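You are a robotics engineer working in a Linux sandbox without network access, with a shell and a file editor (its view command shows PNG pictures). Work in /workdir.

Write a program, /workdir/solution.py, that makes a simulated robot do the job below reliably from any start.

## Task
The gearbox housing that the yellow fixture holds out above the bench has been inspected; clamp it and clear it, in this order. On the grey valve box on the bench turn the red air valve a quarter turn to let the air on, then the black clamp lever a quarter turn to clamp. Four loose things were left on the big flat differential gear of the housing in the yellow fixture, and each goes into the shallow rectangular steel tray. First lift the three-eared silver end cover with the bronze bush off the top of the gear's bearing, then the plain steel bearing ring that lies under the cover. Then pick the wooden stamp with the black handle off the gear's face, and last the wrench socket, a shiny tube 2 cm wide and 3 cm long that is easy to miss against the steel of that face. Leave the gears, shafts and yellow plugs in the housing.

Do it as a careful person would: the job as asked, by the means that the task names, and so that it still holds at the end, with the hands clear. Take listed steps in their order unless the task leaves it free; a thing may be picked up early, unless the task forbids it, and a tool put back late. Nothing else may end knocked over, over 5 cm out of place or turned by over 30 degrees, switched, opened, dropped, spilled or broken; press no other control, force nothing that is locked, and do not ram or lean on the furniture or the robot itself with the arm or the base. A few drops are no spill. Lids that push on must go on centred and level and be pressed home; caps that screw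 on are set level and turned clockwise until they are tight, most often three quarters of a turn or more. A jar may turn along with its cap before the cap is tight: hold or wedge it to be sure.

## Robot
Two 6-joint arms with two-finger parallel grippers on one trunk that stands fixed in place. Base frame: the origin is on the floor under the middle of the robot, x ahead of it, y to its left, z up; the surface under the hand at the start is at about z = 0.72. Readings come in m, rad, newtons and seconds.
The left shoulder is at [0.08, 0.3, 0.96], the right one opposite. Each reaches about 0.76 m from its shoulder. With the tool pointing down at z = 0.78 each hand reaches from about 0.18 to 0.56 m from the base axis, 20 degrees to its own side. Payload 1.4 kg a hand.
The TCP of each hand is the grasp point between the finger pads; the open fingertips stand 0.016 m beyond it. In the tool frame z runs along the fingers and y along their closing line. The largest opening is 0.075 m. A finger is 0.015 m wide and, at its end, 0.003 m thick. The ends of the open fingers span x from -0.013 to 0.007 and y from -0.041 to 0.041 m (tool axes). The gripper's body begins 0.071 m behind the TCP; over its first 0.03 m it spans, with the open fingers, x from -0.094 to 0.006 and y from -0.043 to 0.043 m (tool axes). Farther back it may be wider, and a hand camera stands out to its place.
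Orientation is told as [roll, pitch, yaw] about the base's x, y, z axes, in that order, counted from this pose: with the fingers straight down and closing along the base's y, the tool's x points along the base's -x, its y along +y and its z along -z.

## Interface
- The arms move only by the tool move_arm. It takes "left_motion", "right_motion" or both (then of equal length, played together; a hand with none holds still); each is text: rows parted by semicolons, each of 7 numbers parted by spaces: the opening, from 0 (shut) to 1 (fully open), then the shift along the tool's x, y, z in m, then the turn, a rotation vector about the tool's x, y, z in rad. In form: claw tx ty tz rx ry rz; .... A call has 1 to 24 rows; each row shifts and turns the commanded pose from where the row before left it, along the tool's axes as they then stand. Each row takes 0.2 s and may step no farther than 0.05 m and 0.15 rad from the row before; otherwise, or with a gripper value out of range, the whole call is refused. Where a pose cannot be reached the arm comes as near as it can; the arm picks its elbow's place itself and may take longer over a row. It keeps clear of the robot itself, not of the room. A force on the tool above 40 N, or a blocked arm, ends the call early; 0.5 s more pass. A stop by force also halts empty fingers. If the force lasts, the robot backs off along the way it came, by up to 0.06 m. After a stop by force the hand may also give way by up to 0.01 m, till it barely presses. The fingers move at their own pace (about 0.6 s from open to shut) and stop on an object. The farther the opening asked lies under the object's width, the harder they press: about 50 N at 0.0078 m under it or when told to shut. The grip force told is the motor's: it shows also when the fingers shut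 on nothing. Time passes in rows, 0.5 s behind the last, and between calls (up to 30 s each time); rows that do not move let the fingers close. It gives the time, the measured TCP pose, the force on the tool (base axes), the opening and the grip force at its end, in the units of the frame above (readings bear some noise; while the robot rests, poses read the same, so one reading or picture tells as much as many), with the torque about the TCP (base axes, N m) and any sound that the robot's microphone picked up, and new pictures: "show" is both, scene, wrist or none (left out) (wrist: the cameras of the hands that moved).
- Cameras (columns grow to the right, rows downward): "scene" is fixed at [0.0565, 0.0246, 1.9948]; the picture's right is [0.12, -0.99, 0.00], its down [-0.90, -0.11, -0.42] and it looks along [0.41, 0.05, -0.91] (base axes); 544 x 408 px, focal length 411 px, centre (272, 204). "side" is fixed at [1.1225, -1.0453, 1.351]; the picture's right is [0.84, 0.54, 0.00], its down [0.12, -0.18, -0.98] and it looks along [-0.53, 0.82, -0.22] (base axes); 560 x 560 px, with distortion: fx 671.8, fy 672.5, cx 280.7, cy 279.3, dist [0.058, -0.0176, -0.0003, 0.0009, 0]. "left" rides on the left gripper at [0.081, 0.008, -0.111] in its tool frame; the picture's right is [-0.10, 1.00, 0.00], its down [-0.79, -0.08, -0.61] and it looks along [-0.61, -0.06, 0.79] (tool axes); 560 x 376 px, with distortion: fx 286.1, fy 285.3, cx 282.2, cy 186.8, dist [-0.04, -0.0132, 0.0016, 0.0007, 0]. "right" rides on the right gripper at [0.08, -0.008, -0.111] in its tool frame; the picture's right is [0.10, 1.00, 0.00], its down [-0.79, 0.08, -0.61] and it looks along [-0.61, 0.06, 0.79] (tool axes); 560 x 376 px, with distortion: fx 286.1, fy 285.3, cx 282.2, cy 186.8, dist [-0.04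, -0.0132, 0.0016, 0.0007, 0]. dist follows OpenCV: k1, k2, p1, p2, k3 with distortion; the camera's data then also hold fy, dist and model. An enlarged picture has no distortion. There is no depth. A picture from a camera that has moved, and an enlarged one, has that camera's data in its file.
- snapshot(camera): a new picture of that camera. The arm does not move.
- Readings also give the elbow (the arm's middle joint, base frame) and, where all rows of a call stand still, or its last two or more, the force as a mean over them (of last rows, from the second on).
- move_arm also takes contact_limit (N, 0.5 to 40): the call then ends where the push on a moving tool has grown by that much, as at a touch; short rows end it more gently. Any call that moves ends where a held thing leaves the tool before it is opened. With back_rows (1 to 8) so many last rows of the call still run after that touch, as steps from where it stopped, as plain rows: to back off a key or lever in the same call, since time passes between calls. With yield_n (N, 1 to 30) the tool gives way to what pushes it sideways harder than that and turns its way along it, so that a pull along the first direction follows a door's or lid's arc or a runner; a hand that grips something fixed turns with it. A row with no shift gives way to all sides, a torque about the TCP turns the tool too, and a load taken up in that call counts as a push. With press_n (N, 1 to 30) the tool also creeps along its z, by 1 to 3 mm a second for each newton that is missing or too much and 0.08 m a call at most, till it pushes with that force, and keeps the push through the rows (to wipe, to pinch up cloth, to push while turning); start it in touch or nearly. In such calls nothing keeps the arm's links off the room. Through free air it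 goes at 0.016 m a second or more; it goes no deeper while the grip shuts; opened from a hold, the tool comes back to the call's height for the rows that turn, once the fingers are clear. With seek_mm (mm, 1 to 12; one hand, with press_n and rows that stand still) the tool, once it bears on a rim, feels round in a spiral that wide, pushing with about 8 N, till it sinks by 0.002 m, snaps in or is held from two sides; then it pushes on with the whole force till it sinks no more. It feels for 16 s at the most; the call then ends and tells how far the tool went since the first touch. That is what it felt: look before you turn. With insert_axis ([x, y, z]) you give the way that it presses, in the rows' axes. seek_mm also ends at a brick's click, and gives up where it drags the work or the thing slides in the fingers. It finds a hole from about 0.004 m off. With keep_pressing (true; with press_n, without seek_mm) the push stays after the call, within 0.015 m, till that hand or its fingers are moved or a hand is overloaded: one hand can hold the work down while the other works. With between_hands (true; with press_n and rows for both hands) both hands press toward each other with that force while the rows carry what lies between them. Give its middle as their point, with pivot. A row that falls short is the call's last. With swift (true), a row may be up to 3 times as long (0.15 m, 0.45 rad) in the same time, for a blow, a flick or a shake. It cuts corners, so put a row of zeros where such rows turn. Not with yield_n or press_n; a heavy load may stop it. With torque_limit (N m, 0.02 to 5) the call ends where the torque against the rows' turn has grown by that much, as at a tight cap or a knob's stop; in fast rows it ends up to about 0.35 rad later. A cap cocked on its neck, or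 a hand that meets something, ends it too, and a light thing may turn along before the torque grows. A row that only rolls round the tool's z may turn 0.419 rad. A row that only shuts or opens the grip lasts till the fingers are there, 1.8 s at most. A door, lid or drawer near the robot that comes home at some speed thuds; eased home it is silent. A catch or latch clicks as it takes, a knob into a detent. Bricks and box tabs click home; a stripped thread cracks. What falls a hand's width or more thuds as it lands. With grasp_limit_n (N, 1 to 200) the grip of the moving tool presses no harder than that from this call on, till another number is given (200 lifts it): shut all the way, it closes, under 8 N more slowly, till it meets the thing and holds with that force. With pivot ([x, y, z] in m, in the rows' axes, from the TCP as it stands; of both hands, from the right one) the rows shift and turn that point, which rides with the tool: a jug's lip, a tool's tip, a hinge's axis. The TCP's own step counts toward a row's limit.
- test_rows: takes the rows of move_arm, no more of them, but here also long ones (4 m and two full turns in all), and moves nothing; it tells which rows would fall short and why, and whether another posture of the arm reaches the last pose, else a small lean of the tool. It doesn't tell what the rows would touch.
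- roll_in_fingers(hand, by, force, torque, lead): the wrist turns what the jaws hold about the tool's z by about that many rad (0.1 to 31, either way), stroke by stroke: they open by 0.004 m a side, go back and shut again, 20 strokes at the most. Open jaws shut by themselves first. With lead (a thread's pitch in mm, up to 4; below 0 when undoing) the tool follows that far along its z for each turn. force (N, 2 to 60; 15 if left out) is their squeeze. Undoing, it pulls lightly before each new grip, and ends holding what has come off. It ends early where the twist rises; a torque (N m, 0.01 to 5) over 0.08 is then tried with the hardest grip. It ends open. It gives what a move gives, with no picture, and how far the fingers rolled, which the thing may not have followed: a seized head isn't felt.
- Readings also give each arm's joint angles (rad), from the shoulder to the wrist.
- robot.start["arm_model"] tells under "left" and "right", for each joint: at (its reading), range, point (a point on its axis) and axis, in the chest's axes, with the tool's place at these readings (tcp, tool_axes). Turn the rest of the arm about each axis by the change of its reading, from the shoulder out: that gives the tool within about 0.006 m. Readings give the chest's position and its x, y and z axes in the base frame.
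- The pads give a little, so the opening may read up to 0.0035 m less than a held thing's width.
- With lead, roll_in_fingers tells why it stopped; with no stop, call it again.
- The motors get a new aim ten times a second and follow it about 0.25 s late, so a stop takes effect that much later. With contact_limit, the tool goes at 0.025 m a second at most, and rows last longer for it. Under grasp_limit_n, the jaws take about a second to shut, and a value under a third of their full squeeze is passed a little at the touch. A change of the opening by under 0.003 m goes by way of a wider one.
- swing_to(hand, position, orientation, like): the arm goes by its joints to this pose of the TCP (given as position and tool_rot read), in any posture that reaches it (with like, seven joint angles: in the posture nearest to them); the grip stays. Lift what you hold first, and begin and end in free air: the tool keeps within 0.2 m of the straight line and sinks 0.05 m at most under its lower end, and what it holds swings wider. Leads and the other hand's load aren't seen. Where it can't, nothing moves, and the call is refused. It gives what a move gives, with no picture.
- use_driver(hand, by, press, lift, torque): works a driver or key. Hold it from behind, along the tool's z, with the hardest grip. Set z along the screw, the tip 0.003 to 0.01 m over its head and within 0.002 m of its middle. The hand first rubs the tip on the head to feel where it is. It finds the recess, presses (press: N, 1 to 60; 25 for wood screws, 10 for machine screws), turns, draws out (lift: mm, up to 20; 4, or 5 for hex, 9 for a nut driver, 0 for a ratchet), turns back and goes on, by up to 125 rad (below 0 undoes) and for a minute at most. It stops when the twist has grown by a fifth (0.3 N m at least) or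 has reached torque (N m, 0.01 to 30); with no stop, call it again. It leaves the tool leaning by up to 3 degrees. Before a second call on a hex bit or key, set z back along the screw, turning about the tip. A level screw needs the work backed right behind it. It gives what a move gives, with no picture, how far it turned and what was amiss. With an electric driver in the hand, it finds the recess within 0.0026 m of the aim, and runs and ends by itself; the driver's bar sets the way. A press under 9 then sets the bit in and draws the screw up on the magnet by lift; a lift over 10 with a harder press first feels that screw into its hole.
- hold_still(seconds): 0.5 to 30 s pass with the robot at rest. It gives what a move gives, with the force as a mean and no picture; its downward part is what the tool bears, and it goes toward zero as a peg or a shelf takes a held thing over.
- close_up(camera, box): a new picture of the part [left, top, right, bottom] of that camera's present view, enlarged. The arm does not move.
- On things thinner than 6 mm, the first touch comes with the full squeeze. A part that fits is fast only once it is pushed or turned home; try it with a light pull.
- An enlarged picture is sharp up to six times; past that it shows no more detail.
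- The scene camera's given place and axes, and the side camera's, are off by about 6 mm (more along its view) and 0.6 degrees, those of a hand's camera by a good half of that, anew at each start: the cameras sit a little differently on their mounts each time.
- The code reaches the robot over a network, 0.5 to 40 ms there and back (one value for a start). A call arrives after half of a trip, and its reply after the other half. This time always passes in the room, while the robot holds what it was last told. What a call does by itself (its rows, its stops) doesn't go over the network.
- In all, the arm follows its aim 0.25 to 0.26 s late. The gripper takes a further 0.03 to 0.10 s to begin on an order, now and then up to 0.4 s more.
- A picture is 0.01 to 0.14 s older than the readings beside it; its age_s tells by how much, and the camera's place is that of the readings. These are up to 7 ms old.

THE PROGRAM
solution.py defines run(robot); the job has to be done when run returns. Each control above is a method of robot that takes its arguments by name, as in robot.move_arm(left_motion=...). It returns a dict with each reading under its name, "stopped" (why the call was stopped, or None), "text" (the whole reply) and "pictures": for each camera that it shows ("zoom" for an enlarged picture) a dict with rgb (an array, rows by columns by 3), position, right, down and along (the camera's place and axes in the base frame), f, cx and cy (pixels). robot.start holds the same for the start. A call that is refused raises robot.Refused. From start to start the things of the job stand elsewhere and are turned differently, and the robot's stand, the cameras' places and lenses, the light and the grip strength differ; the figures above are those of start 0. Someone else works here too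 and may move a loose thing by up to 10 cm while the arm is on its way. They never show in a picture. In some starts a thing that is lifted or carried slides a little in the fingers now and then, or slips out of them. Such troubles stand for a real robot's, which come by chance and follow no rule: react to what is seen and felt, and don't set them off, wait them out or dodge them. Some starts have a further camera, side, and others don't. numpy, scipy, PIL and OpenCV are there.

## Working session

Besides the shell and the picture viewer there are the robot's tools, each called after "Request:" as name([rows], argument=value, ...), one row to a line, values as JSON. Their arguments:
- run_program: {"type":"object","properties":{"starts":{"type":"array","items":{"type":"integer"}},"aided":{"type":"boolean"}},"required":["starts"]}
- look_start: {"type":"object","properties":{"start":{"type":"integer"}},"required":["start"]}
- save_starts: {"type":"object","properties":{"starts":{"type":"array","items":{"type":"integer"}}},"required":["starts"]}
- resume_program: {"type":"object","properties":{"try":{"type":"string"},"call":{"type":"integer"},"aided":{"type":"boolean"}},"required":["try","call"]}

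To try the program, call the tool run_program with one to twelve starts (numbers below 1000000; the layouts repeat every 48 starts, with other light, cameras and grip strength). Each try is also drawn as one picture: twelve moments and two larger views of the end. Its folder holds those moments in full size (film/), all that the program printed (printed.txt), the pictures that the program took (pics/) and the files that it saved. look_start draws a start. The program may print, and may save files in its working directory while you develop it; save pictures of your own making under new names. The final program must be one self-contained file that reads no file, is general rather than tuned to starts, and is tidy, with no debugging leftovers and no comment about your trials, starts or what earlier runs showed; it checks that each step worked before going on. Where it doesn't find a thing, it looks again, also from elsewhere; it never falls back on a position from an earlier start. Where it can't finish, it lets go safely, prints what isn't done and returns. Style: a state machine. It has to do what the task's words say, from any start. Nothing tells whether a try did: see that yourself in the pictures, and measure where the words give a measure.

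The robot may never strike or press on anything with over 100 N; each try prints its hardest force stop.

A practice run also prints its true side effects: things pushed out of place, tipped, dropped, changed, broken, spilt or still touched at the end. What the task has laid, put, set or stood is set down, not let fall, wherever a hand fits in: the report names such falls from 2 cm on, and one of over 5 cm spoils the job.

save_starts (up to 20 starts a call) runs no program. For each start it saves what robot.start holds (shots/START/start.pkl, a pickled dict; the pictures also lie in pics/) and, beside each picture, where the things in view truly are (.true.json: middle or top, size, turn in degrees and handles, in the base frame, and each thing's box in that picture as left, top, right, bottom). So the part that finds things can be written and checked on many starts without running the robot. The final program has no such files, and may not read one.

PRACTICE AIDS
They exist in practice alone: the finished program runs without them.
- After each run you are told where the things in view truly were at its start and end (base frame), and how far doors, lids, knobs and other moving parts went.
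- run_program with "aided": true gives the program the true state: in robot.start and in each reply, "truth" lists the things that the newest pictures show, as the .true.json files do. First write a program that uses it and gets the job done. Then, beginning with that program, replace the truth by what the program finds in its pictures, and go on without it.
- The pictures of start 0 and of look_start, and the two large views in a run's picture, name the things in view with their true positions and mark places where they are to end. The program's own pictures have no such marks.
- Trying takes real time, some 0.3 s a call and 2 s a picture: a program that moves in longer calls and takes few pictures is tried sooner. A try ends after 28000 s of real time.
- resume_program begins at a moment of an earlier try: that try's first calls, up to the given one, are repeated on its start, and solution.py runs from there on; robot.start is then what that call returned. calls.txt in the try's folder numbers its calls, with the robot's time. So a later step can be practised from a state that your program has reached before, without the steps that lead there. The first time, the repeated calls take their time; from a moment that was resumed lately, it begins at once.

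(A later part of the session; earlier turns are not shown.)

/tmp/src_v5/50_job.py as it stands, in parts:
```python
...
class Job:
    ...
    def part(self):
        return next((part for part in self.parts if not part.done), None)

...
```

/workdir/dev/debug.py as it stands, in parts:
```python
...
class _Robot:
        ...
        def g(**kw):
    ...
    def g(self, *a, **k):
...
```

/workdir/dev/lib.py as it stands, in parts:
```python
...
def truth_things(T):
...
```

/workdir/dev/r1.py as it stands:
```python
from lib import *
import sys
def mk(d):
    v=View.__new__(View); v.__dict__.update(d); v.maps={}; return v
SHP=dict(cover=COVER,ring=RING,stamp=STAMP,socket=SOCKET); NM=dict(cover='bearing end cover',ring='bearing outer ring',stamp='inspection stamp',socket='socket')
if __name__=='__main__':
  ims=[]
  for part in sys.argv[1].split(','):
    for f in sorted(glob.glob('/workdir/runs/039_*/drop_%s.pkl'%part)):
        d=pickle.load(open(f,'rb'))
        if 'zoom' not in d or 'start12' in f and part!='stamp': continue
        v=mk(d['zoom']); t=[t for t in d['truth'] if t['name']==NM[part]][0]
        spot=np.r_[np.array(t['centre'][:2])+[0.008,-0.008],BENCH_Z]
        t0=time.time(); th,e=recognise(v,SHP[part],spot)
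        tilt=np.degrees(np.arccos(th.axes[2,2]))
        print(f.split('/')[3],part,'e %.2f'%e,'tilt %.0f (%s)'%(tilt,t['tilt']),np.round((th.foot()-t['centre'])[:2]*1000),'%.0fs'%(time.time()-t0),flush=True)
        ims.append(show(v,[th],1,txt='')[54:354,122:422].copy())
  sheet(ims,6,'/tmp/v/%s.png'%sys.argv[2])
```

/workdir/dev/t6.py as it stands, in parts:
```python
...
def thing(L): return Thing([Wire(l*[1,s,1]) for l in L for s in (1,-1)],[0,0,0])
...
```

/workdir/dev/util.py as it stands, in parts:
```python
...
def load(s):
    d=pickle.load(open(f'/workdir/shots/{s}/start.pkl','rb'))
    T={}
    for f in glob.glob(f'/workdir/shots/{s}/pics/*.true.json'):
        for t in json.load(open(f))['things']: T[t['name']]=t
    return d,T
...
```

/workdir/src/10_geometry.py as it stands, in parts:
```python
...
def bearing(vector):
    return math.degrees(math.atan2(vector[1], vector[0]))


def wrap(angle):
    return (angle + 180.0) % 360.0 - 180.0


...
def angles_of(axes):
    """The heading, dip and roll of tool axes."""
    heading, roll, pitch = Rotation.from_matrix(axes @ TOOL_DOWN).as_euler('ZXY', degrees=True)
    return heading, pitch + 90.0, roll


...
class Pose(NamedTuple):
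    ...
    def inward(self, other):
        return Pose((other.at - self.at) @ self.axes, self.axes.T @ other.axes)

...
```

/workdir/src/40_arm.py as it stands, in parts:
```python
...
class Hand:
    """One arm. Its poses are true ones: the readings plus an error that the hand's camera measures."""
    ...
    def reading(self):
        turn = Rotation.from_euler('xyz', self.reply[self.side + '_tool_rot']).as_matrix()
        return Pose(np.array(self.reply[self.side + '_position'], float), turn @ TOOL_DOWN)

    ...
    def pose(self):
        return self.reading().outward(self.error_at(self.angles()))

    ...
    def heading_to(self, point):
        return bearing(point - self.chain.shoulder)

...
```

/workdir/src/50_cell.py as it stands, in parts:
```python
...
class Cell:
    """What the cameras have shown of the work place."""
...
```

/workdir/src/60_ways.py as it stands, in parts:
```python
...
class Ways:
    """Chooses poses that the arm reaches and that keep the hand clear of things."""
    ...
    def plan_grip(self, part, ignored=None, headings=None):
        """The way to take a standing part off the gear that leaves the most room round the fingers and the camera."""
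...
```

```bash
cd /workdir; cat dev/debug.py dev/lib.py dev/ed.py dev/sh.py; cat /tmp/q9.py; cat runs/040_start67/log.txt | tail -40
```

```text
# ================================================================ development logging
import time as _time, traceback as _tb
np.set_printoptions(suppress=True, linewidth=220, precision=1)
_S = {'n': 0, 'truth': {}, 't0': _time.time(), 'job': None, 'sim': 0}
_NAMES = {id(COVER): 'bearing end cover', id(RING): 'bearing outer ring', id(STAMP): 'inspection stamp', id(SOCKET): 'socket', id(TRAY): 'steel drip tray'}

def _log(*a):
    with open('log.txt', 'a') as f: print('[%5.1f]' % _S['sim'], *a, file=f)
    if a[0] in ('  SOUND',) or a[0].startswith('END'): print('[%5.1f]' % _S['sim'], *[str(x)[:150] for x in a])

def _save(view, things, tag, others=()):
    _S['n'] += 1
    s = 2 if view.size[0] == 560 else 1.5
    im = cv2.resize(view.rgb, None, fx=s, fy=s, interpolation=cv2.INTER_CUBIC)
    for u, v in np.rint((view.pixels(Sketch(view, things, others, 0, 3000).pairs[:, 0]) + .5) * s - .5).astype(int):
        im[v, max(u - 1, 0):u + 1] = (255, 0, 0)
    if view.size[0] == 560: im = im[::-1, ::-1].copy()
    cv2.putText(im, '%d %s' % (_S['n'], tag), (6, im.shape[0] - 8), 0, 0.7, (255, 255, 0), 2)
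    cv2.imwrite('d%03d.jpg' % _S['n'], im[..., ::-1])
    return _S['n']

_fit = Fit.__init__
def _f(self, *a, **k):
    _fit(self, *a, **k); _S['fit'] = self
Fit.__init__ = _f

def dip_of(a): return angles_of(a)[1]
def _tilt(t): return np.degrees(np.arccos(np.clip(t.axes[2, 2], -1, 1)))
_seek = seek
def seek(view, things, *a, **k):
    out, fit = _seek(view, things, *a, **k)
    if _S.get('quiet'): return out, fit
    name = _NAMES.get(id(things[0].shape), 'other%d' % len(things[0].shape))
    n = [_save(v, out, name) for v in [view] if v.size[0] == 560 or v.f > 600]
    _log('  seek', name, n, 'at', out[0].at * 1000, 'yaw %.0f' % out[0].yaw, 'moved', (out[0].at - things[0].at) * 1000, 'e %.2f t %.2f' % (fit.edges, fit.tint))
    return out, fit
_rec = recognise
def recognise(view, shape, rests, spot, reach):
    _S['quiet'] = 1; t, e = _rec(view, shape, rests, spot, reach); _S['quiet'] = 0
    _log('  recognise', _NAMES[id(shape)], _save(view, [t], 'recognise %.2f' % e), 'spot', spot * 1000, 'foot', t.footprint()[0] * 1000, 'tilt %.0f e %.2f' % (_tilt(t), e))
    return t, e
_chg = Cell.changes
def _c(self):
    out = list(_chg(self)); _S['n'] += 1; im = self.scene.rgb.copy(); im[self.behind_arms()] //= 2; im = cv2.resize(im, None, fx=1.5, fy=1.5)
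    for k, p in enumerate(out): cv2.putText(im, str(k), tuple(int(x) for x in self.scene.pixels(p) * 1.5), 0, 0.5, (255, 0, 0), 1)
    cv2.imwrite('d%03d.jpg' % _S['n'], im[..., ::-1]); _log('  changes', _S['n'], len(out)); return out
Cell.changes = _c

import pickle as _pk
_look = Hand.look
def _l(self):
    v = _look(self); _S['look'] = v; return v
Hand.look = _l
_odd = odd_spot
def odd_spot(*a):
    out = _odd(*a); _log('  odd_spot', out[0] * 1000, '%.2f' % out[1]); return out
_reg = Hand.register
def _err(h):
    p, r = h.pose(), h.reading()
    return (p.at - r.at) * 1000, np.degrees(rotvec(r.axes.T @ p.axes))
def _r(self, things, *a, **k):
    prior = copy.deepcopy(self.beliefs[self.site]); view = None
    try:
        view = _reg(self, things, *a, **k)
    finally:
        f = _S['fit']; v = f.sketch.view; v = v.placed(f.undone(Pose(v.eye, v.axes)))
        n = _save(v, things, 'reg %s %.2f' % (self.site, f.edges))
        now = _err(self); post = self.beliefs[self.site]; self.beliefs[self.site] = prior; old = _err(self); self.beliefs[self.site] = post
        _log('  register', self.site, n, 'e %.2f' % f.edges, 'off', now[0], now[1], 'change', now[0] - old[0], now[1] - old[1], 'q', np.degrees(post.error[:6]), post.error[6:] * 1000)
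        names = {id(globals()[k]): k for k in ('COVER', 'RING', 'STAMP', 'SOCKET', 'TRAY', 'VALVE_BOX')}
        _pk.dump(dict(n=n, site=self.site, side=self.side, jpg=cv2.imencode('.png', v.rgb)[1], f=v.f, centre=v.centre, eye=v.eye, axes=v.axes, mount=tuple(self.mount), laden=bool(self.laden),
                      reply={k: x for k, x in self.reply.items() if k.startswith(self.side)}, e=f.edges, truth=_S.get('raw'),
                      things=[(names.get(id(t.shape), 'gear' if len(t.shape) > 9 else t.shape[0].tint), t.at, t.yaw) for t in things]), open('look%03d.pkl' % n, 'wb'))
    return view
Hand.register = _r

_follow = Hand.follow
def _s(self, goals, pace, *a, **k):
    _follow(self, goals, pace, *a, **k)
    _log('  move', goals[-1].at * 1000, 'dip %.0f' % dip_of(goals[-1].axes), 'miss', (goals[-1].at - self.pose().at) * 1000, 'lag', (self.command.at - self.reading().at) * 1000, 'w %.1f' % (self.width() * 1000), 'elbow', self.reply[self.side + '_joint angles'][3])
Hand.follow = _s

_aim = Hand.aim
def _a(self, point):
    t, b = _S['sim'], point - self.pose().at; _aim(self, point)
    _log('  aim', point * 1000, 'from', b * 1000, 'to', (point - self.pose().at) * 1000, 'dip %.1f' % dip_of(self.pose().axes), 'F', self.force())
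Hand.aim = _a
Hand.force = lambda self: np.array(self.reply[self.side + '_contact_force'])

_send = Hand.send
def _se(self, rows, **k):
    try: return _send(self, rows, **k)
    finally:
        _S['sim'] = self.reply['time_s']; _S.setdefault('trace', []).append(0)
        if 'heard:' in self.reply['text']: _log('  heard', re.search('heard:.*', self.reply['text'])[0])
        if self.reply['stopped']: _log('  STOP', self.reply['stopped'])
        if 'out of reach' in self.reply['text']: _log('  STOP', re.search('out of reach.*', self.reply['text'])[0][40:])
        _r = self.reading()
        with open('moves.txt', 'a') as f: print('[%5.1f]' % _S['sim'], self.side, len(rows), 'cmd', self.command.at * 1000, 'read-cmd', (_r.at - self.command.at) * 1000, np.degrees(rotvec(_r.axes @ self.command.axes.T)), 'F', self.force(), 'w %.1f' % (self.width() * 1000), np.round(self.reply[self.side + '_joint angles'], 2).tolist(), repr([l for l in self.reply['text'].split('\n') if not l.startswith(('left_', 'right_', 'chest', 'time_s', 'left joints', 'right joints'))]), file=f)
        if not np.any(rows): _log('  jaws', self.claw, self.width(), 'F', self.force())
Hand.send = _se

class _Robot:
    def __init__(self, r): self._r = r
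    def __getattr__(self, k):
        f = getattr(self._r, k)
        if k not in ('snapshot', 'close_up'): return f
        def g(**kw):
            out = f(**kw)
            _S['raw'] = out.get('truth')
            for t in out.get('truth') or []:
                if t['name'] in list(_NAMES.values()) + ['red air valve', 'black clamp lever']:
                    c = np.array(t['centre']); old = _S['truth'].get(t['name'])
                    if old is None or np.linalg.norm(c - old) > 0.0015:
                        _log('    TRUTH', t['name'], c * 1000, t.get('yaw'), 'tilt', t.get('tilt'), t.get('foot_top_z')); _S['truth'][t['name']] = c
            return out
        return g

def _wrap(cls, name):
    f = getattr(cls, name)
    def g(self, *a, **k):
        if cls is Job: _log('STATE', name, getattr(self.cell.next_part(), 'name', ''), 'real %.0f' % (_time.time() - _S['t0']))
        try: out = f(self, *a, **k)
        except Trouble as e:
            _log('TROUBLE', e); raise
        if name == 'plan_place':
            p = out[0]; obs = [Thing(TRAY_WALLS, a[1].at, a[1].yaw), self.cell.box, TRUNK] + self.cell.things_on('tray')
            _log('  ' + name, p.at * 1000, np.array(angles_of(p.axes)), 'gap %.1f' % (1000 * self.hand.clearance(p.at, p.axes, a[0].opening, obs)), 'local', a[1].local(out[1].footprint()[0]) * 1000)
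        if name == 'plan_pinch':
            _log('  ' + name, out.pose.at * 1000, np.array(angles_of(out.pose.axes)), 'local', a[0].thing.local(out.pose.point(PAD)) * 1000, 'opening %.0f merit %.1f' % (out.opening * 1000, out.merit * 1000))
        if name == 'plan_grip' and out.pose is None: _log('  plan_grip none')
        elif name == 'plan_grip':
            p = out.pose; cl = lambda th: 1000 * self.hand.clearance(p.at, p.axes, a[0].opening, th)
            _log('  plan_grip', a[0].name, len(a), p.at * 1000, 'heading %.0f dip %.0f merit %.1f' % (bearing(p.axes[:, 2]), dip_of(p.axes), out.merit * 1000), 'room %.1f gap %.1f' % (cl([self.cell.fixed(GEAR)] + self.cell.things_on('gear', *a)), cl([self.cell.fixed(BULGES)])), 'q', np.round(self.hand.solve(p)[0], 2).tolist())
        return out
    g.__name__ = name
    setattr(cls, name, g)
_STATES = 'survey look_again view_levers turn_lever leave_levers view_gear choose_grip approach close_in slide_aside lift carry lay_down check_laid withdraw recover search view_astray pinch give_up'.split()
for _n in _STATES: _wrap(Job, _n)
for _n in ('plan_grip', 'plan_pinch', 'plan_place'): _wrap(Ways, _n)

_run = run
def run(robot):
    try: _run(_Robot(robot))
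    except Trouble: pass
    except Exception: print(_tb.format_exc()[-500:]); _log(_tb.format_exc())
    _log('END real %.0f' % (_time.time() - _S['t0']))
import glob as _g
for _f in sorted(_g.glob('/workdir/src/*.py')): exec(compile(open(_f).read(),_f,'exec'))
from util import load,loadpic,sheet
import glob,time,pickle,json
np.set_printoptions(suppress=True,linewidth=200,precision=4)
def draw(view,pairs,s=1,flip=False,col=(255,0,0),im=None,txt=None):
    if im is None: im=cv2.resize(view.rgb,None,fx=s,fy=s,interpolation=cv2.INTER_CUBIC) if s!=1 else view.rgb.copy()
    if pairs is not None and len(pairs):
      for u,v in np.rint((view.pixels(pairs[:,0])+0.5)*s-0.5).astype(int):
        if 0<=u<im.shape[1] and 0<=v<im.shape[0]: im[v,u]=col; im[v,max(u-1,0)]=col
    if flip: im=im[::-1,::-1].copy()
    if txt: cv2.putText(im,txt,(4,16),0,0.5,(255,255,0),1,cv2.LINE_AA)
    return im
def truth_things(T):
    g=np.array(T['bearing outer ring']['centre']); yaw=T['bearing outer ring']['yaw']+90
    gear=Thing(GEAR+HOUSING,[g[0],g[1],FACE_Z],yaw)
    foot=lambda n:[*T[n]['centre'][:2],T[n]['foot_top_z'][0]]
    return dict(gear=gear,ring=Thing(RING,foot('bearing outer ring')),cover=Thing(COVER,foot('bearing end cover')),
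      stamp=Thing(STAMP,foot('inspection stamp'),T['inspection stamp']['yaw']),socket=Thing(SOCKET,foot('socket')),
      tray=Thing(TRAY,foot('steel drip tray'),T['steel drip tray']['yaw']),box=Thing(VALVE_BOX,T['red air valve']['pivot'],yaw),
      red=Thing(lever('red'),T['red air valve']['pivot'],yaw-90),black=Thing(lever('black'),T['black clamp lever']['pivot'],yaw))

def show(view,things,s=1,flip=False,txt=None,others=()):
    return draw(view,Sketch(view,things,others,0,3000).pairs,s,flip,txt=txt)

SH={'COVER':COVER,'RING':RING,'STAMP':STAMP,'SOCKET':SOCKET,'TRAY':TRAY,'VALVE_BOX':VALVE_BOX,'gear':GEAR+HOUSING,'red':lever('red'),'black':lever('black')}
def loadlook(f):
    L=pickle.load(open(f,'rb')); rgb=cv2.imdecode(L['jpg'],1)
    a=L['axes']; v=View(dict(position=L['eye'],right=a[:,0],down=a[:,1],along=a[:,2],f=L['f'],cx=L['centre'][0]+.5,cy=L['centre'][1]+.5,rgb=rgb))
    L['view']=v; L['th']=[Thing(SH[n],at,yaw) for n,at,yaw in L['things']]; L['names']=[t[0] for t in L['things']]; L['file']=f
    return L
def crop(view,things,box,s,txt=None):
    im=show(view,things,s); x0,y0,x1,y1=box; im=im[y0*s:y1*s,x0*s:x1*s][::-1,::-1].copy()
    if txt: cv2.putText(im,txt,(4,16),0,0.5,(255,255,0),1,cv2.LINE_AA)
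    return im
def sub(f,a,b):
    f='/workdir/src/'+{'g':'10_geometry.py','s':'20_shapes.py','v':'30_vision.py','a':'40_arm.py','j':'70_job.py','c':'50_cell.py','w':'60_ways.py'}.get(f,f)
    s=open(f).read(); assert s.count(a)==1,(f,a,s.count(a)); open(f,'w').write(s.replace(a,b))
def between(f,a,z,b):
    f='/workdir/src/'+{'g':'10_geometry.py','s':'20_shapes.py','v':'30_vision.py','a':'40_arm.py','j':'70_job.py','c':'50_cell.py','w':'60_ways.py'}.get(f,f)
    s=open(f).read(); assert s.count(a)==1,(f,a,s.count(a)); i=s.index(a); k=s.index(z,i+1); open(f,'w').write(s[:i]+b+s[k:])
g,s,v,a,j,c,w='gsvajcw'
import sys,cv2,glob,numpy as np
from util import sheet
run=sys.argv[1]; ns=[int(a) for a in sys.argv[2].split(',')]; cols=int(sys.argv[3]) if len(sys.argv)>3 else 3; sc=float(sys.argv[4]) if len(sys.argv)>4 else 0.55
d=glob.glob(f'/workdir/runs/{run}')[0]
ims=[cv2.resize(cv2.imread(glob.glob(f'{d}/**/d{n:03d}.jpg',recursive=True)[0]),None,fx=sc,fy=sc,interpolation=cv2.INTER_AREA) for n in ns]
sheet(ims,cols,'/tmp/v/a.png',rgb=False)
from r1 import *
class R: pass
ims=[]
for st in (12,18,30,33,5,9):
    S,T=load(st); r=R(); r.start=S
    hands=[Hand(r,'left'),Hand(r,'right')]; cell=Cell(r,hands)
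    p=glob.glob('/workdir/runs/039_start%d/pics/*scene.png'%st)
    cell.keep_backdrop(); th=truth_things(T); cell.box=th['box']; cell.levers=[th['red'],th['black']]
    for part in ('cover','ring','stamp','socket'):
        f='/workdir/runs/039_start%d/drop_%s.pkl'%(st,part)
        if not glob.glob(f): continue
        d=pickle.load(open(f,'rb')); cell.gear=Thing(GEAR+HOUSING,*d['gear']); side=min(hands,key=lambda h:np.linalg.norm(h.chain.shoulder-cell.gear.at)); side.reply=d['reply']
        if part=='cover': cell.scene=View({**d['now'],'rgb':d['before']}); cell.keep_backdrop()
        cell.scene=View(d['now']); ch=[cell.scene.pixels(p) for p in cell.changes()]
        im=cell.scene.rgb.copy(); im[cell.behind_arms()]//=2
        for k,p in enumerate(ch): cv2.circle(im,tuple(int(x) for x in p),9,(255,0,0),1); cv2.putText(im,str(k),(int(p[0])+9,int(p[1])),0,0.35,(255,255,0),1)
        if part in('ring','socket') or st==5: ims.append(im[30:380,:460])
sheet(ims[:9],3,'/tmp/v/a.png')
[304.2]   odd_spot [ 635.3 -228.9 1161. ] 2.60
[304.2]   register gear 50 e 0.40 off [  2.8   5.4 -11.7] [0.1 3.3 3. ] change [ 0.6  0.4 -0.6] [0.2 0.1 0.8] q [-0.5  0.6  0.5  2.2 -0.1  2.5] [4.9 5.9 2.3]
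[308.3]   move [ 551.9 -301.5 1271.7] dip 16 miss [ 3.5  2.6 -3.3] lag [ 2.2 -0.1 -3.5] w 74.3 elbow 0.915
[308.3]   register gear 51 e 0.48 off [  4.9   4.7 -14.3] [0.7 3.3 2.3] change [0.1 0.4 0.7] [ 0.5 -0.  -0.6] q [-0.5  0.6  0.4  2.3  0.4  2. ] [5.3 8.3 2.5]
[308.3] STATE choose_grip bearing ring real 512
[308.3]   plan_grip none
[308.3]   plan_grip bearing ring 2 [ 650.1 -296.2 1208.7] heading -19 dip 16 merit 20.2 room 7.1 gap 4.4 q [0.11, 0.57, 0.66, 0.59, 1.98, 0.09]
[308.3] TROUBLE there is no room to take the bearing ring
[308.3] STATE recover bearing ring real 534
[329.3]   move [ 468.9 -305.9 1319.3] dip 16 miss [-3.6 -1.8  2.4] lag [-3.7 -1.8  2.4] w 74.3 elbow 0.826
[329.3] STATE view_gear bearing ring real 544
[330.7]   move [ 426.5 -305.6 1270. ] dip 30 miss [ 1.9  0.2 -4.2] lag [-1.6 -1.6 -1.8] w 74.3 elbow 0.836
[330.7]   seek bearing outer ring [52] at [ 655.4 -298.  1201. ] yaw 0 moved [0. 0. 0.] e 0.75 t 0.00
[330.7]   seek inspection stamp [53] at [ 578.1 -277.5 1161. ] yaw 76 moved [0. 0. 0.] e 0.60 t 0.39
[330.7]   odd_spot [ 635.3 -228.9 1161. ] 2.60
[330.7]   register gear 54 e 0.39 off [  2.4   6.3 -11.7] [0.2 3.3 3.2] change [-0.4  0.4 -0.5] [-0.3 -0.   0.8] q [-0.6  0.6  0.4  2.3 -0.   2.7] [5.3 7.4 1.8]
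[334.9]   move [ 551.9 -301.5 1271.7] dip 16 miss [5.4 0.8 1.2] lag [ 3.7 -0.7 -0.3] w 74.3 elbow 0.935
[334.9]   register gear 55 e 0.40 off [  4.1   3.8 -14.3] [0.5 3.2 2.7] change [-0.3 -1.1  0.4] [ 0.1 -0.1 -0.4] q [-0.6  0.5  0.4  2.3  0.   2.3] [5.  7.5 1.8]
[334.9] STATE choose_grip bearing ring real 554
[334.9]   plan_grip none
[334.9]   plan_grip bearing ring 2 [ 650.1 -296.2 1208.7] heading -19 dip 16 merit 20.0 room 7.1 gap 4.4 q [0.11, 0.57, 0.65, 0.6, 1.99, 0.09]
[334.9] TROUBLE there is no room to take the bearing ring
[334.9] STATE recover bearing ring real 574
[355.0]   move [ 466.4 -306.3 1316.2] dip 16 miss [-4.  -0.8  3.4] lag [-4.1 -0.8  3.4] w 74.3 elbow 0.843
[355.0] STATE view_gear bearing ring real 584
[356.6]   move [ 426.5 -305.6 1270. ] dip 30 miss [ 3.2  0.2 -3.7] lag [-0.8 -0.6 -0.3] w 74.3 elbow 0.848
[356.6]   seek bearing outer ring [56] at [ 655.4 -298.  1201. ] yaw 0 moved [-0. -0.  0.] e 0.75 t 0.00
[356.6]   seek inspection stamp [57] at [ 578.1 -277.5 1161. ] yaw 76 moved [ 0. -0.  0.] e 0.60 t 0.41
[356.6]   odd_spot [ 635.3 -228.9 1161. ] 2.63
[356.6]   register gear 58 e 0.40 off [  2.4   5.2 -11.8] [0.1 3.2 3.1] change [ 0.2 -0.2 -0.3] [-0.2  0.   0.2] q [-0.6  0.5  0.5  2.2 -0.2  2.5] [5.1 6.5 1.7]
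[360.9]   move [ 551.9 -301.5 1271.7] dip 16 miss [ 5.5  2.  -1.2] lag [ 4.7  1.1 -1.5] w 74.3 elbow 0.909
[360.9]   register gear 59 e 0.42 off [  3.3   4.2 -14.1] [0.6 3.1 2.4] change [-1.   0.5  0.7] [ 0.4 -0.1 -0.5] q [-0.6  0.5  0.5  2.2  0.2  2. ] [4.4 8.5 1.5]
[360.9] STATE choose_grip bearing ring real 594
[360.9]   plan_grip none
[360.9]   plan_grip bearing ring 2 [ 650.1 -296.2 1208.7] heading -19 dip 16 merit 19.8 room 7.1 gap 4.4 q [0.11, 0.58, 0.64, 0.61, 1.98, 0.09]
[360.9] TROUBLE there is no room to take the bearing ring
[360.9] STATE recover bearing ring real 613
[383.5]   move [ 465.9 -305.5 1318. ] dip 16 miss [-3.8 -2.   3.7] lag [-3.9 -2.1  3.7] w 74.3 elbow 0.812
[383.5] STATE give_up bearing ring real 624
[383.5] END real 624
```

```bash
cd /workdir/dev; cat > p1.py <<'EOF'
from lib import *
class R: pass
def setup(st):
    S,T=load(st); r=R(); r.start=S
    Hand.find_mount=lambda self,view: self.reading().inward(Pose(view.eye,view.axes))
    hands=[Hand(r,'left'),Hand(r,'right')]; cell=Cell(r,hands); th=truth_things(T)
    cell.box=th['box']; cell.levers=[th['red'],th['black']]; cell.gear=th['gear']; cell.tray=th['tray']
    for n in ('cover','ring','stamp','socket'): getattr(cell,n).thing=th[n]
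    hand=min(hands,key=lambda h:np.linalg.norm(h.chain.shoulder-cell.gear.at)); hand.site='gear'
    return cell,hand,Ways(cell,hand)
def desc(g,cell,hand):
    if g.pose is None: return 'none'
    h,d,_=angles_of(g.pose.axes); return 'h%+4.0f d%2.0f m%5.1f'%(h-hand.heading_to(g.part.thing.at),d,g.merit*1000)
if __name__=='__main__':
  import sys
  for st in range(int(sys.argv[1]),48,2):
    cell,hand,w=setup(st); t=time.time()
    out=[desc(w.plan_grip(cell.cover),cell,hand)]; cell.cover.place='tray'
    out+=[desc(w.plan_grip(cell.ring),cell,hand),desc(w.plan_grip(cell.ring,cell.stamp),cell,hand),desc(w.plan_grip(cell.stamp),cell,hand)]
    d=cell.gear.at-hand.chain.shoulder
    print('%2d'%st,hand.side[0],'dist %.0f'%(1000*np.hypot(*d[:2])),'stamp at %+4.0f'%wrap(bearing(cell.stamp.thing.at-cell.gear.at)-bearing(-d)),' | '.join(out),'%.0fs'%(time.time()-t),flush=True)
EOF
export PYTHONPATH=.:$PYTHONPATH; (OMP_NUM_THREADS=1 python p1.py 0 > /tmp/p1a.txt &  OMP_NUM_THREADS=1 python p1.py 1 > /tmp/p1b.txt; wait); sort -n /tmp/p1a.txt /tmp/p1b.txt
```

```text
Still running in the background as job /tmp/bash_jobs.1000/e98ee48320f0 (pid 8071).
```

```bash
sort -n /tmp/p1a.txt /tmp/p1b.txt; top -bn1 | head -12
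```

```text
 0 l dist 549 stamp at  +36 h  -0 d12 m 25.4 | h -39 d10 m 22.2 | h  -9 d20 m 26.3 | h  -0 d20 m 27.0 45s
 1 l dist 549 stamp at  +36 h  -0 d12 m 25.4 | h -39 d10 m 22.2 | h  -9 d20 m 26.3 | h  +0 d20 m 27.0 46s
 2 l dist 599 stamp at  +36 h  +0 d 6 m 20.8 | h -39 d 4 m 12.7 | h  -9 d12 m 18.2 | h  -0 d20 m 27.0 31s
 3 l dist 549 stamp at  +36 h  -0 d12 m 25.4 | h -39 d10 m 22.2 | h  -9 d20 m 26.4 | h  +0 d20 m 27.0 49s
 4 l dist 597 stamp at  +31 h  -0 d 6 m 21.5 | h -27 d 8 m  9.6 | h -15 d12 m 17.4 | h  +0 d20 m 27.0 35s
 5 l dist 549 stamp at  +36 h  +0 d12 m 25.4 | h -39 d10 m 22.2 | h  -9 d20 m 26.4 | h  +0 d20 m 27.0 51s
 6 l dist 549 stamp at  +36 h  -0 d12 m 25.4 | h -39 d10 m 22.2 | h  -9 d20 m 26.3 | h  +0 d20 m 27.0 47s
 7 l dist 549 stamp at  +26 h  -0 d12 m 25.4 | h -48 d 6 m 16.7 | h  +6 d20 m 25.3 | h  +0 d20 m 27.0 42s
 8 l dist 500 stamp at  +37 h  +0 d20 m 27.0 | h +24 d24 m 25.8 | h  -0 d24 m 27.0 | h  +0 d20 m 27.0 55s
 9 l dist 547 stamp at  +31 h  +0 d14 m 25.5 | h -45 d 8 m 19.7 | h -12 d20 m 25.6 | h  -0 d20 m 27.0 48s
10 l dist 549 stamp at  +36 h  +0 d12 m 25.4 | h -39 d10 m 22.2 | h  -9 d20 m 26.3 | h  -0 d20 m 27.0 43s
11 l dist 547 stamp at  +31 h  -0 d14 m 25.5 | h -45 d 8 m 19.7 | h -12 d20 m 25.5 | h  -0 d20 m 27.0 36s
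12 l dist 549 stamp at  +36 h  -0 d12 m 25.4 | h -39 d10 m 22.2 | h  -9 d20 m 26.3 | h  -0 d20 m 27.0 34s
13 l dist 547 stamp at  +31 h  +0 d14 m 25.5 | h -45 d 8 m 19.7 | h -12 d20 m 25.5 | h  -0 d20 m 27.0 35s
14 l dist 599 stamp at  +36 h  +0 d 6 m 20.7 | h -39 d 4 m 12.6 | h  -9 d12 m 18.2 | h  +0 d20 m 27.0 22s
15 l dist 597 stamp at  +31 h  +0 d 6 m 21.5 | h -27 d 8 m  9.6 | h -15 d12 m 17.4 | h  +0 d20 m 27.0 25s
16 l dist 597 stamp at  +31 h  +0 d 6 m 21.5 | h -27 d 8 m  9.6 | h -15 d12 m 17.4 | h  -0 d20 m 27.0 26s
17 l dist 549 stamp at  +36 h  -0 d12 m 25.4 | h -39 d10 m 22.2 | h  -9 d20 m 26.4 | h  -0 d20 m 27.0 38s
18 l dist 549 stamp at  +36 h  +0 d12 m 25.4 | h -39 d10 m 22.2 | h  -9 d20 m 26.4 | h  -0 d20 m 27.0 41s
19 r dist 585 stamp at  -17 h  -0 d10 m 24.9 | none | h -21 d14 m 20.0 | h  -0 d20 m 27.0 47s
20 l dist 597 stamp at  +31 h  -0 d 6 m 21.5 | h -27 d 8 m  9.7 | h -15 d12 m 17.4 | h  +0 d20 m 27.0 34s
21 l dist 599 stamp at  +36 h  -0 d 6 m 20.7 | h -39 d 4 m 12.6 | h  -9 d12 m 18.2 | h  +0 d20 m 27.0 33s
22 l dist 599 stamp at  +36 h  -0 d 6 m 20.8 | h -39 d 4 m 12.6 | h  -9 d12 m 18.2 | h  -0 d20 m 27.0 26s
23 l dist 549 stamp at  +36 h  +0 d12 m 25.4 | h -39 d10 m 22.2 | h  -9 d20 m 26.4 | h  -0 d20 m 27.0 52s
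24 l dist 549 stamp at  +36 h  -0 d12 m 25.4 | h -39 d10 m 22.2 | h  -9 d20 m 26.4 | h  -0 d20 m 27.0 58s
25 l dist 599 stamp at  +36 h  +0 d 6 m 20.8 | h -39 d 4 m 12.6 | h  -9 d12 m 18.2 | h  +0 d20 m 27.0 24s
26 l dist 549 stamp at  +36 h  +0 d12 m 25.4 | h -39 d10 m 22.2 | h  -9 d20 m 26.3 | h  +0 d20 m 27.0 42s
27 l dist 549 stamp at  +36 h  -0 d12 m 25.4 | h -39 d10 m 22.2 | h  -9 d20 m 26.3 | h  -0 d20 m 27.0 40s
28 l dist 500 stamp at  +37 h  -0 d20 m 27.0 | h +24 d24 m 25.8 | h  +0 d24 m 27.0 | h  +0 d20 m 27.0 52s
29 l dist 549 stamp at  +36 h  -0 d12 m 25.4 | h -39 d10 m 22.2 | h  -9 d20 m 26.4 | h  -0 d20 m 27.0 39s
30 l dist 547 stamp at  +31 h  +0 d14 m 25.4 | h -45 d 8 m 19.7 | h -12 d20 m 25.5 | h  -0 d20 m 27.0 39s
31 l dist 599 stamp at  +36 h  -0 d 6 m 20.9 | h -39 d 4 m 12.8 | h  -9 d12 m 18.2 | h  -0 d20 m 27.0 24s
top - 01:26:19 up  6:53,  0 users,  load average: 2.10, 1.99, 1.67
Tasks: 76 total, 3 running, 73 sleep, 0 d-sleep, 0 stopped, 0 zombie
%Cpu(s): 97.6 us,  2.4 sy,  0.0 ni,  0.0 id,  0.0 wa,  0.0 hi,  0.0 si,  0.0 st 
MiB Mem :   3987.3 total,   3334.0 free,    524.6 used,    356.8 buff/cache     
MiB Swap:      0.0 total,      0.0 free,      0.0 used.   3462.7 avail Mem 

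  PID USER      PR  NI    VIRT    RES    SHR S  %CPU  %MEM     TIME+ COMMAND
 8075 agent     20   0  505796 128384  47088 R  98.8   3.1  10:24.39 python3.13
 8076 agent     20   0  505804 128324  47064 R  93.9   3.1  10:27.41 python3.13
  439 root      20   0   33240  27644   5636 S   4.9   0.7   7:24.57 python3.13
    1 root      10 -10   68384  13976   9904 S   0.0   0.3   1:36.11 process_a+
    2 root      20   0       0      0      0 S   0.0   0.0   0:00.01 kthreadd
```

```bash
cd /workdir; grep -n -A28 "STATE choose_grip bearing ring" runs/040_start116/log.txt | cut -c1-230 | head -70; echo; grep -n -A36 "STATE choose_grip bearing ring" runs/040_start131/log.txt | cut -c1-230 | head -50
```

```text
153:[168.0] STATE choose_grip bearing ring real 248
154-[168.0]   plan_grip bearing ring 1 [ 666.3  303.7 1205.1] heading -42 dip 2 merit 11.3 room 6.7 gap 0.1 q [-0.25, 0.76, 0.62, 0.24, 0.53, -0.03]
155-[168.0]   plan_grip bearing ring 2 [ 663.1  300.9 1207.7] heading -15 dip 12 merit 17.5 room 6.7 gap 4.8 q [-0.12, 0.61, 0.71, 0.48, 1.15, -0.06]
156-[168.0]   plan_grip stamp 1 [ 601.2  257.8 1213.6] heading -5 dip 20 merit 27.0 room 18.9 gap 43.3 q [0.05, 0.4, 0.87, 0.64, 1.49, 0.01]
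157-[168.0] STATE approach bearing ring real 285
158-[192.4]   move [ 521.5  264.2 1272.6] dip 20 miss [-5.6 -2.5  2.8] lag [-4.4 -1.   1.8] w 49.9 elbow 0.815
159-[193.8]   move [ 546.4  262.2 1235.6] dip 20 miss [ 2.  -0.1  2.1] lag [-2.4 -1.1  3.9] w 49.9 elbow 1.047
160-[193.8]   register gear 32 e 0.43 off [-6.9 -1.6 -0.2] [-2.5  0.1  0.7] change [ 0.5  1.3 -1.9] [ 0.4 -0.3 -0.4] q [ 0.1 -0.5 -0.1  0.7  2.5 -0.7] [-3.8 -9.1 -2.1]
161-[193.8]   seek inspection stamp [33] at [ 605.7  256.7 1161. ] yaw -59 moved [ 2.7 -1.   0. ] e 0.58 t 0.58
162-[193.8]   plan_grip stamp 1 [ 601.2  257.8 1213.6] heading -5 dip 20 merit 27.0 room 18.9 gap 43.3 q [0.05, 0.41, 0.84, 0.67, 1.5, 0.0]
163-[198.1]   move [ 567.3  260.5 1227.2] dip 20 miss [ 4.8  0.5 -3.8] lag [ 2.1 -0.6  0.7] w 49.9 elbow 0.972
164-[198.1]   register gear 34 e 0.43 off [-7.6 -1.4  0.2] [-1.8  0.   0.9] change [-0.6  0.2  0.3] [ 0.7 -0.1  0.2] q [ 0.1 -0.6 -0.   0.6  1.9 -0.8] [-4.1 -6.7 -2.3]
165-[198.1]   seek inspection stamp [35] at [ 604.5  257.2 1161. ] yaw -59 moved [ 1.5 -0.4  0. ] e 0.60 t 0.57
166-[198.1]   plan_grip stamp 1 [ 601.2  257.8 1213.6] heading -5 dip 20 merit 27.0 room 18.9 gap 43.3 q [0.06, 0.41, 0.84, 0.67, 1.52, 0.01]
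167-[198.1] STATE close_in bearing ring real 308
168-[202.6]   move [ 586.   259.  1223.4] dip 19 miss [ 0.6  0.3 -2.1] lag [ 2.6 -0.3 -1.6] w 49.9 elbow 0.92
169-[202.6]   aim [ 586.   259.  1223.4] from [ 0.6  0.3 -2.1] to [ 0.6  0.3 -2.1] dip 18.5 F [-6.   1.1 -4.2]
170-[203.9]   move [ 604.   257.6 1218.4] dip 19 miss [0.4 0.  1.4] lag [ 3.1 -0.3 -0.2] w 49.9 elbow 0.859
171-[205.8]   aim [ 601.2  257.8 1213.6] from [-2.3  0.3 -3.4] to [-0.9 -0.  -0.8] dip 19.7 F [-3.5  0.8 -2.5]
172-[207.2]   jaws 0.0 0.0224 F [1.2 0.1 2. ]
173-[207.2] STATE slide_aside bearing ring real 314
174-[209.0]   move [ 606.7  251.1 1214.5] dip 20 miss [ 0.9 -1.4  0.3] lag [ 1.3 -1.9 -4.3] w 22.4 elbow 0.808
175-[210.7]   move [ 612.   244.5 1214.5] dip 20 miss [-0.4  0.5  0.4] lag [ 1.  -1.4 -3.9] w 22.4 elbow 0.649
176-[212.5]   move [ 617.9  238.5 1214.5] dip 20 miss [ 1.3  0.8 -0.7] lag [ 2.2 -0.7 -4.3] w 22.4 elbow 0.55
177-[214.7]   move [ 624.4  233.1 1214.5] dip 20 miss [-0.1 -0.8 -0.7] lag [ 2.  -1.5 -4.5] w 22.4 elbow 0.501
178-[214.7]   aim [ 624.4  233.1 1214.5] from [-0.1 -0.8 -0.7] to [-0.1 -0.8 -0.7] dip 16.0 F [-5.7  2.1 -0.5]
179-[216.9]   jaws 0.6666666666666667 0.0495 F [-0.4  0.5  0.5]
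180-[219.3]   move [ 577.3  216.4 1244.5] dip 20 miss [-8.5  4.4 10.5] lag [-6.4  1.7  6.4] w 49.5 elbow 0.538
181-[219.3] STATE view_gear bearing ring real 330
--
190:[225.3] STATE choose_grip bearing ring real 341
191-[225.3]   plan_grip bearing ring 1 [ 663.1  300.9 1207.7] heading -15 dip 12 merit 17.4 room 6.7 gap 4.8 q [-0.11, 0.61, 0.7, 0.48, 1.17, -0.07]
192-[225.3] STATE approach bearing ring real 350
193-[233.9]   move [ 585.9  321.7 1270.7] dip 12 miss [-2.8  2.3 -5.7] lag [ 0.5  2.7 -3.5] w 74.4 elbow 0.721
194-[235.5]   move [ 610.   315.2 1229.7] dip 12 miss [-2.1 -3.6  7.7] lag [-1.6 -1.   4.1] w 74.4 elbow 0.949
195-[235.5]   register gear 40 e 0.44 off [-3.8 -1.7 -1.1] [-2.6 -0.2  1.1] change [ 2.2  0.  -2.5] [-0.3 -0.8  0.5] q [ 0.1 -0.   0.3 -0.8  2.6 -0.8] [-7.1 -9.3 -1.2]
196-[235.5]   seek bearing outer ring [41] at [ 671.3  298.2 1201. ] yaw 0 moved [-0.8 -0.2  0. ] e 0.57 t 0.00
197-[235.5]   plan_grip bearing ring 1 [ 666.   299.9 1207.7] heading -13 dip 12 merit 17.2 room 7.1 gap 2.3 q [-0.1, 0.64, 0.63, 0.54, 1.21, -0.06]
198-[239.5]   move [ 632.8  307.6 1222.4] dip 12 miss [ 3.  -0.1 -7.1] lag [ 1.4 -1.1 -3. ] w 74.4 elbow 0.824
199-[239.5]   register gear 42 e 0.37 off [-7.8 -1.  -1.9] [-2.7  0.1  0.1] change [-3.8  0.7 -1. ] [-0.2  0.4 -0.9] q [-0.1 -0.1  0.1 -0.1  2.7 -0.1] [-9.3 -9.3 -1.5]
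200-[239.5]   seek bearing outer ring [43] at [ 673.4  297.6 1201. ] yaw 0 moved [ 1.3 -0.9  0. ] e 0.53 t 0.00
201-[239.5]   plan_grip bearing ring 1 [ 665.6  300.  1207.2] heading -13 dip 10 merit 16.2 room 6.9 gap 0.8 q [-0.1, 0.59, 0.74, 0.42, 1.2, -0.06]
202-[239.5] STATE close_in bearing ring real 364
203-[243.6]   move [ 650.   303.6 1217.4] dip 9 miss [ 2.9  1.3 -4.5] lag [ 4.2  0.3 -7.6] w 74.4 elbow 0.841
204-[244.6]   aim [ 650.   303.6 1217.4] from [ 2.9  1.3 -4.5] to [ 1.6 -1.  -0.4] dip 9.3 F [-0.3  0.1  1.4]
205-[246.0]   move [ 667.5  299.5 1212.4] dip 9 miss [-0.8 -1.3  1.5] lag [ 1.3 -1.  -5.2] w 74.4 elbow 0.737
206-[246.9]   aim [ 665.6  300.  1207.2] from [-2.7 -0.9 -3.7] to [-1.9  0.  -0.9] dip 9.5 F [ 1.6 -0.2  2.1]
207-[248.3]   jaws 0.0 0.0662 F [-6.1  0.3  0.6]
208-[248.3] STATE lift bearing ring real 371
209-[249.7]   move [ 660.7  301.3 1229.7] dip 10 miss [-0.  -0.7 14.2] lag [ 0.2 -1.7  8. ] w 66.2 elbow 0.541
210-[250.8]   move [ 660.7  301.3 1229.7] dip 10 miss [-3.2  1.3 10.2] lag [-2.9 -0.3 18.2] w 66.2 elbow 0.543
211-[252.0]   move [ 660.7  301.3 1229.7] dip 10 miss [-1.9 -0.4  4.9] lag [-4.8 -0.7 23. ] w 66.2 elbow 0.529
212-[255.2]   move [ 442.2  298.6 1270. ] dip 26 miss [  3.2   0.7 -14.2] lag [-1.5  0.   8.8] w 66.2 elbow 0.817
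213-[255.2] STATE carry bearing ring real 380
214-[255.2]     TRUTH bearing outer ring [ 446.  300. 1287.] -78.0 tilt 15 [1.268, 1.305]
215-[255.2]   seek steel drip tray [] at [ 385.3 -122.3  720. ] yaw 1 moved [-0.2 -1.1  0. ] e 0.68 t 0.00
216-[255.2]   seek steel drip tray [44] at [ 385.4 -121.2  720. ] yaw 1 moved [0.1 1.  0. ] e 0.65 t 0.00
217-[255.2] STATE lay_down bearing ring real 384
218-[264.9]   move [326.6 -40.3 880. ] dip 88 miss [-1.  -2.  -7.8] lag [-2.5 -2.   1.3] w 66.2 elbow 1.058

155:[168.1] STATE choose_grip bearing ring real 236
156-[168.1]   plan_grip bearing ring 1 [ 619.7  346.6 1205.6] heading -44 dip 4 merit 13.0 room 7.0 gap 2.1 q [-0.36, 0.75, 0.6, 0.46, 0.44, -0.08]
157-[168.1]   plan_grip bearing ring 2 [ 622.9  341.  1209.1] heading 10 dip 18 merit 20.2 room 7.9 gap 1.1 q [-0.07, 0.6, 0.61, 0.75, 1.67, 0.1]
158-[168.1]   plan_grip stamp 1 [ 554.5  301.4 1213.6] heading 0 dip 20 merit 27.0 room 20.2 gap 43.3 q [-0.04, 0.26, 1.07, 0.67, 1.52, 0.05]
159-[168.1] STATE approach bearing ring real 275
160-[198.1]   move [ 474.5  301.1 1272.6] dip 20 miss [-8.7 -1.9 -2.6] lag [-4.  -1.8 -0.4] w 50.0 elbow 0.983
161-[199.6]   move [ 499.5  301.2 1235.6] dip 20 miss [2.4 1.4 3.2] lag [-1.3 -0.4  2.5] w 50.0 elbow 1.171
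162-[199.6]   register gear 32 e 0.45 off [-15.6  -7.9  20.6] [-0.2 -4.6  4.1] change [ 0.7  1.4 -0.3] [0.3 0.1 0.2] q [ 0.5 -0.8 -0.5 -3.3  0.8 -3.6] [-20.   -8.8  -0.9]
163-[199.6]   seek inspection stamp [33] at [ 557.9  301.  1161. ] yaw -60 moved [ 1.6 -0.4  0. ] e 0.53 t 0.63
164-[199.6]   plan_grip stamp 1 [ 554.5  301.4 1213.6] heading 0 dip 20 merit 27.0 room 20.2 gap 43.3 q [-0.04, 0.25, 1.08, 0.67, 1.54, 0.06]
165-[204.0]   move [ 520.5  301.3 1227.2] dip 20 miss [ 3.9 -0.7 -5. ] lag [ 2.6 -1.1 -1.7] w 50.0 elbow 1.164
166-[204.0]   register gear 34 e 0.43 off [-15.5  -7.8  20.6] [-0.  -4.8  4. ] change [ 0.6  0.3 -0.6] [ 0.2 -0.2  0. ] q [ 0.5 -0.8 -0.4 -3.6  0.6 -3.6] [-20.1  -8.1  -1.7]
167-[204.0]   seek inspection stamp [35] at [ 557.4  301.6 1161. ] yaw -60 moved [1.1 0.2 0. ] e 0.57 t 0.63
168-[204.0]   plan_grip stamp 1 [ 554.5  301.4 1213.6] heading 0 dip 20 merit 27.0 room 20.2 gap 43.3 q [-0.03, 0.26, 1.07, 0.68, 1.54, 0.06]
169-[204.0] STATE close_in bearing ring real 299
170-[208.2]   move [ 539.3  301.3 1223.4] dip 19 miss [0.5 0.6 5. ] lag [ 3.4 -0.5  3.2] w 50.0 elbow 1.133
171-[211.1]   aim [ 539.3  301.3 1223.4] from [0.5 0.6 5. ] to [-2.9  0.1  0. ] dip 18.2 F [0.1 0.9 0.4]
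172-[212.2]   move [ 557.3  301.4 1218.4] dip 19 miss [ 2.1 -0.2  1.3] lag [ 1.3 -0.6 -1. ] w 50.0 elbow 1.073
173-[213.1]   aim [ 554.5  301.4 1213.6] from [-0.6 -0.2 -3.5] to [ 0.4 -0.3 -1.9] dip 19.8 F [-7.4 -0.2 -7.6]
174-[214.5]   jaws 0.0 0.0229 F [ 1.4 -0.1  3. ]
175-[214.5] STATE slide_aside bearing ring real 306
176-[217.4]   move [ 566.9  285.  1215.5] dip 20 miss [ 3.2 -1.6 -0.5] lag [ 3.  -1.6 -2.6] w 22.9 elbow 0.948
177-[220.4]   move [ 582.3  272.5 1215.5] dip 20 miss [-1.7  0.5 -1.6] lag [ 0.9 -1.1 -2.4] w 22.9 elbow 0.517
178-[224.2]   move [ 600.2  264.2 1215.5] dip 20 miss [ 7.   0.8 -8.2] lag [ 2.5  0.6 -1.3] w 22.9 elbow 0.487
179-[227.9]   move [ 619.6  260.4 1215.5] dip 20 miss [29.  -5.4 -8.7] lag [23.8 -2.3 -0.3] w 22.9 elbow 0.318
180-[229.6]   STOP rm can: row 1 (row 1: the arm is stretched; short by 0.009 m and 0.035 rad)
181-[231.5]   aim [ 619.6  260.4 1215.5] from [29.  -5.4 -8.7] to [ 19.1   8.1 -11.2] dip 9.8 F [-3.8  0.5 -0.4]
182-[232.8]   jaws 0.6666666666666667 0.0499 F [-1.9  0.4 -1.2]
183-[234.2]   STOP rm can: row 2 (row 2: the arm is stretched; short by 0.004 m and 0.017 rad)
184-[235.2]   STOP rm can: row 2 (row 2: the arm is stretched; short by 0.008 m and 0.017 rad)
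185-[236.1]   STOP rm can: row 2 (row 2: the arm is stretched; short by 0.009 m and 0.017 rad)
186-[237.1]   STOP rm can: row 2 (row 2: the arm is stretched; short by 0.009 m and 0.017 rad)
187-[237.8]   STOP rm can: row 1 (row 1: the arm is stretched; short by 0.003 m and 0.0 rad)
188-[238.7]   STOP rm can: row 2 (row 2: the arm is stretched; short by 0.006 m and 0.017 rad)
189-[239.5]   STOP rm can: row 1 (row 1: the arm is stretched; short by 0.003 m and 0.0 rad)
190-[240.2]   STOP rm can: row 1 (row 1: the arm is stretched; short by 0.003 m and 0.0 rad)
191-[240.2] TROUBLE the way is beyond the reach of the left arm
--
207:[253.6] STATE choose_grip bearing ring real 374
208-[253.6]   plan_grip bearing ring 1 [ 619.6  346.5 1205.6] heading -44 dip 4 merit 12.8 room 6.8 gap 2.0 q [-0.35, 0.74, 0.6, 0.48, 0.46, -0.08]
209-[253.6]   plan_grip bearing ring 2 [ 622.2  339.6 1207.7] heading 31 dip 12 merit 19.7 room 7.5 gap 1.7 q [0.06, 0.58, 0.74, 0.6, 2.17, 0.2]
210-[253.6] STATE approach bearing ring real 394
211-[274.9]   move [ 561.7  401.7 1268.6] dip 4 miss [  4.3   4.1 -12.1] lag [  7.7   2.7 -12.8] w 74.9 elbow 0.611
212-[276.5]   move [ 579.8  384.4 1242.1] dip 4 miss [ 0.8 -3.  -1.3] lag [  7.1  -1.  -10.7] w 74.9 elbow 0.635
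213-[276.5]   register gear 43 e 0.30 off [-16.2 -10.4  13.2] [-0.2 -1.7  8. ] change [ 0.8 -1.2 -0.6] [-0.4 -0.  -0.2] q [ 0.5 -0.6 -0.1 -4.6  0.7 -3. ] [-21.5  -9.7  -2.1]
214-[276.5]   seek bearing outer ring [44] at [ 625.7  341.7 1201. ] yaw 0 moved [0.7 0.4 0. ] e 0.46 t 0.00
215-[276.5]   plan_grip bearing ring 1 [ 619.6  346.5 1205.6] heading -44 dip 4 merit 11.9 room 6.8 gap 2.0 q [-0.36, 0.75, 0.58, 0.49, 0.45, -0.09]
216-[280.1]   move [ 595.   370.  1242.1] dip 4 miss [ 0.7  0.3 -4. ] lag [ 5.2 -1.8 -6.5] w 74.9 elbow 0.616
217-[280.1]   register gear 45 e 0.28 off [-19.2  -9.3  13. ] [-0.2 -1.9  7.9] change [-2.5  1.5 -1.2] [-0.   0.1  0. ] q [ 0.3 -0.5 -0.2 -4.3  0.5 -3.3] [-23.3 -10.2  -2.4]
218-[280.1]   seek bearing outer ring [46] at [ 625.   341.1 1201. ] yaw 0 moved [-0.1 -0.2  0. ] e 0.54 t 0.00
```

```bash
sleep 200; sort -n /tmp/p1a.txt /tmp/p1b.txt | tail -16
```

```text
26 l dist 549 stamp at  +36 h  +0 d12 m 25.4 | h -39 d10 m 22.2 | h  -9 d20 m 26.3 | h  +0 d20 m 27.0 42s
27 l dist 549 stamp at  +36 h  -0 d12 m 25.4 | h -39 d10 m 22.2 | h  -9 d20 m 26.3 | h  -0 d20 m 27.0 40s
28 l dist 500 stamp at  +37 h  -0 d20 m 27.0 | h +24 d24 m 25.8 | h  +0 d24 m 27.0 | h  +0 d20 m 27.0 52s
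29 l dist 549 stamp at  +36 h  -0 d12 m 25.4 | h -39 d10 m 22.2 | h  -9 d20 m 26.4 | h  -0 d20 m 27.0 39s
30 l dist 547 stamp at  +31 h  +0 d14 m 25.4 | h -45 d 8 m 19.7 | h -12 d20 m 25.5 | h  -0 d20 m 27.0 39s
31 l dist 599 stamp at  +36 h  -0 d 6 m 20.9 | h -39 d 4 m 12.8 | h  -9 d12 m 18.2 | h  -0 d20 m 27.0 24s
32 l dist 549 stamp at  +36 h  +0 d12 m 25.4 | h -39 d10 m 22.2 | h  -9 d20 m 26.3 | h  -0 d20 m 27.0 37s
33 l dist 599 stamp at  +36 h  -0 d 6 m 20.8 | h -39 d 4 m 12.6 | h  -9 d12 m 18.2 | h  +0 d20 m 27.0 24s
34 l dist 547 stamp at  +31 h  +0 d14 m 25.4 | h -45 d 8 m 19.7 | h -12 d20 m 25.5 | h  -0 d20 m 27.0 39s
35 l dist 549 stamp at  +26 h  -0 d12 m 25.4 | h -48 d 6 m 16.7 | h  +6 d20 m 25.3 | h  +0 d20 m 27.0 39s
36 l dist 500 stamp at  +37 h  -0 d20 m 27.0 | h +24 d24 m 25.8 | h  +0 d24 m 27.0 | h  -0 d20 m 27.0 51s
37 l dist 500 stamp at  +37 h  -0 d20 m 27.0 | h +24 d24 m 25.8 | h  +0 d24 m 27.0 | h  +0 d20 m 27.0 51s
38 l dist 549 stamp at  +36 h  -0 d12 m 25.4 | h -39 d10 m 22.2 | h  -9 d20 m 26.3 | h  -0 d20 m 27.0 37s
39 l dist 500 stamp at  +37 h  -0 d20 m 27.0 | h +24 d24 m 25.8 | h  +0 d24 m 27.0 | h  +0 d20 m 27.0 48s
40 l dist 549 stamp at  +36 h  +0 d12 m 25.4 | h -39 d10 m 22.2 | h  -9 d20 m 26.4 | h  +0 d20 m 27.0 41s
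41 l dist 549 stamp at  +36 h  +0 d12 m 25.4 | h -39 d10 m 22.2 | h  -9 d20 m 26.4 | h  -0 d20 m 27.0 40s
```

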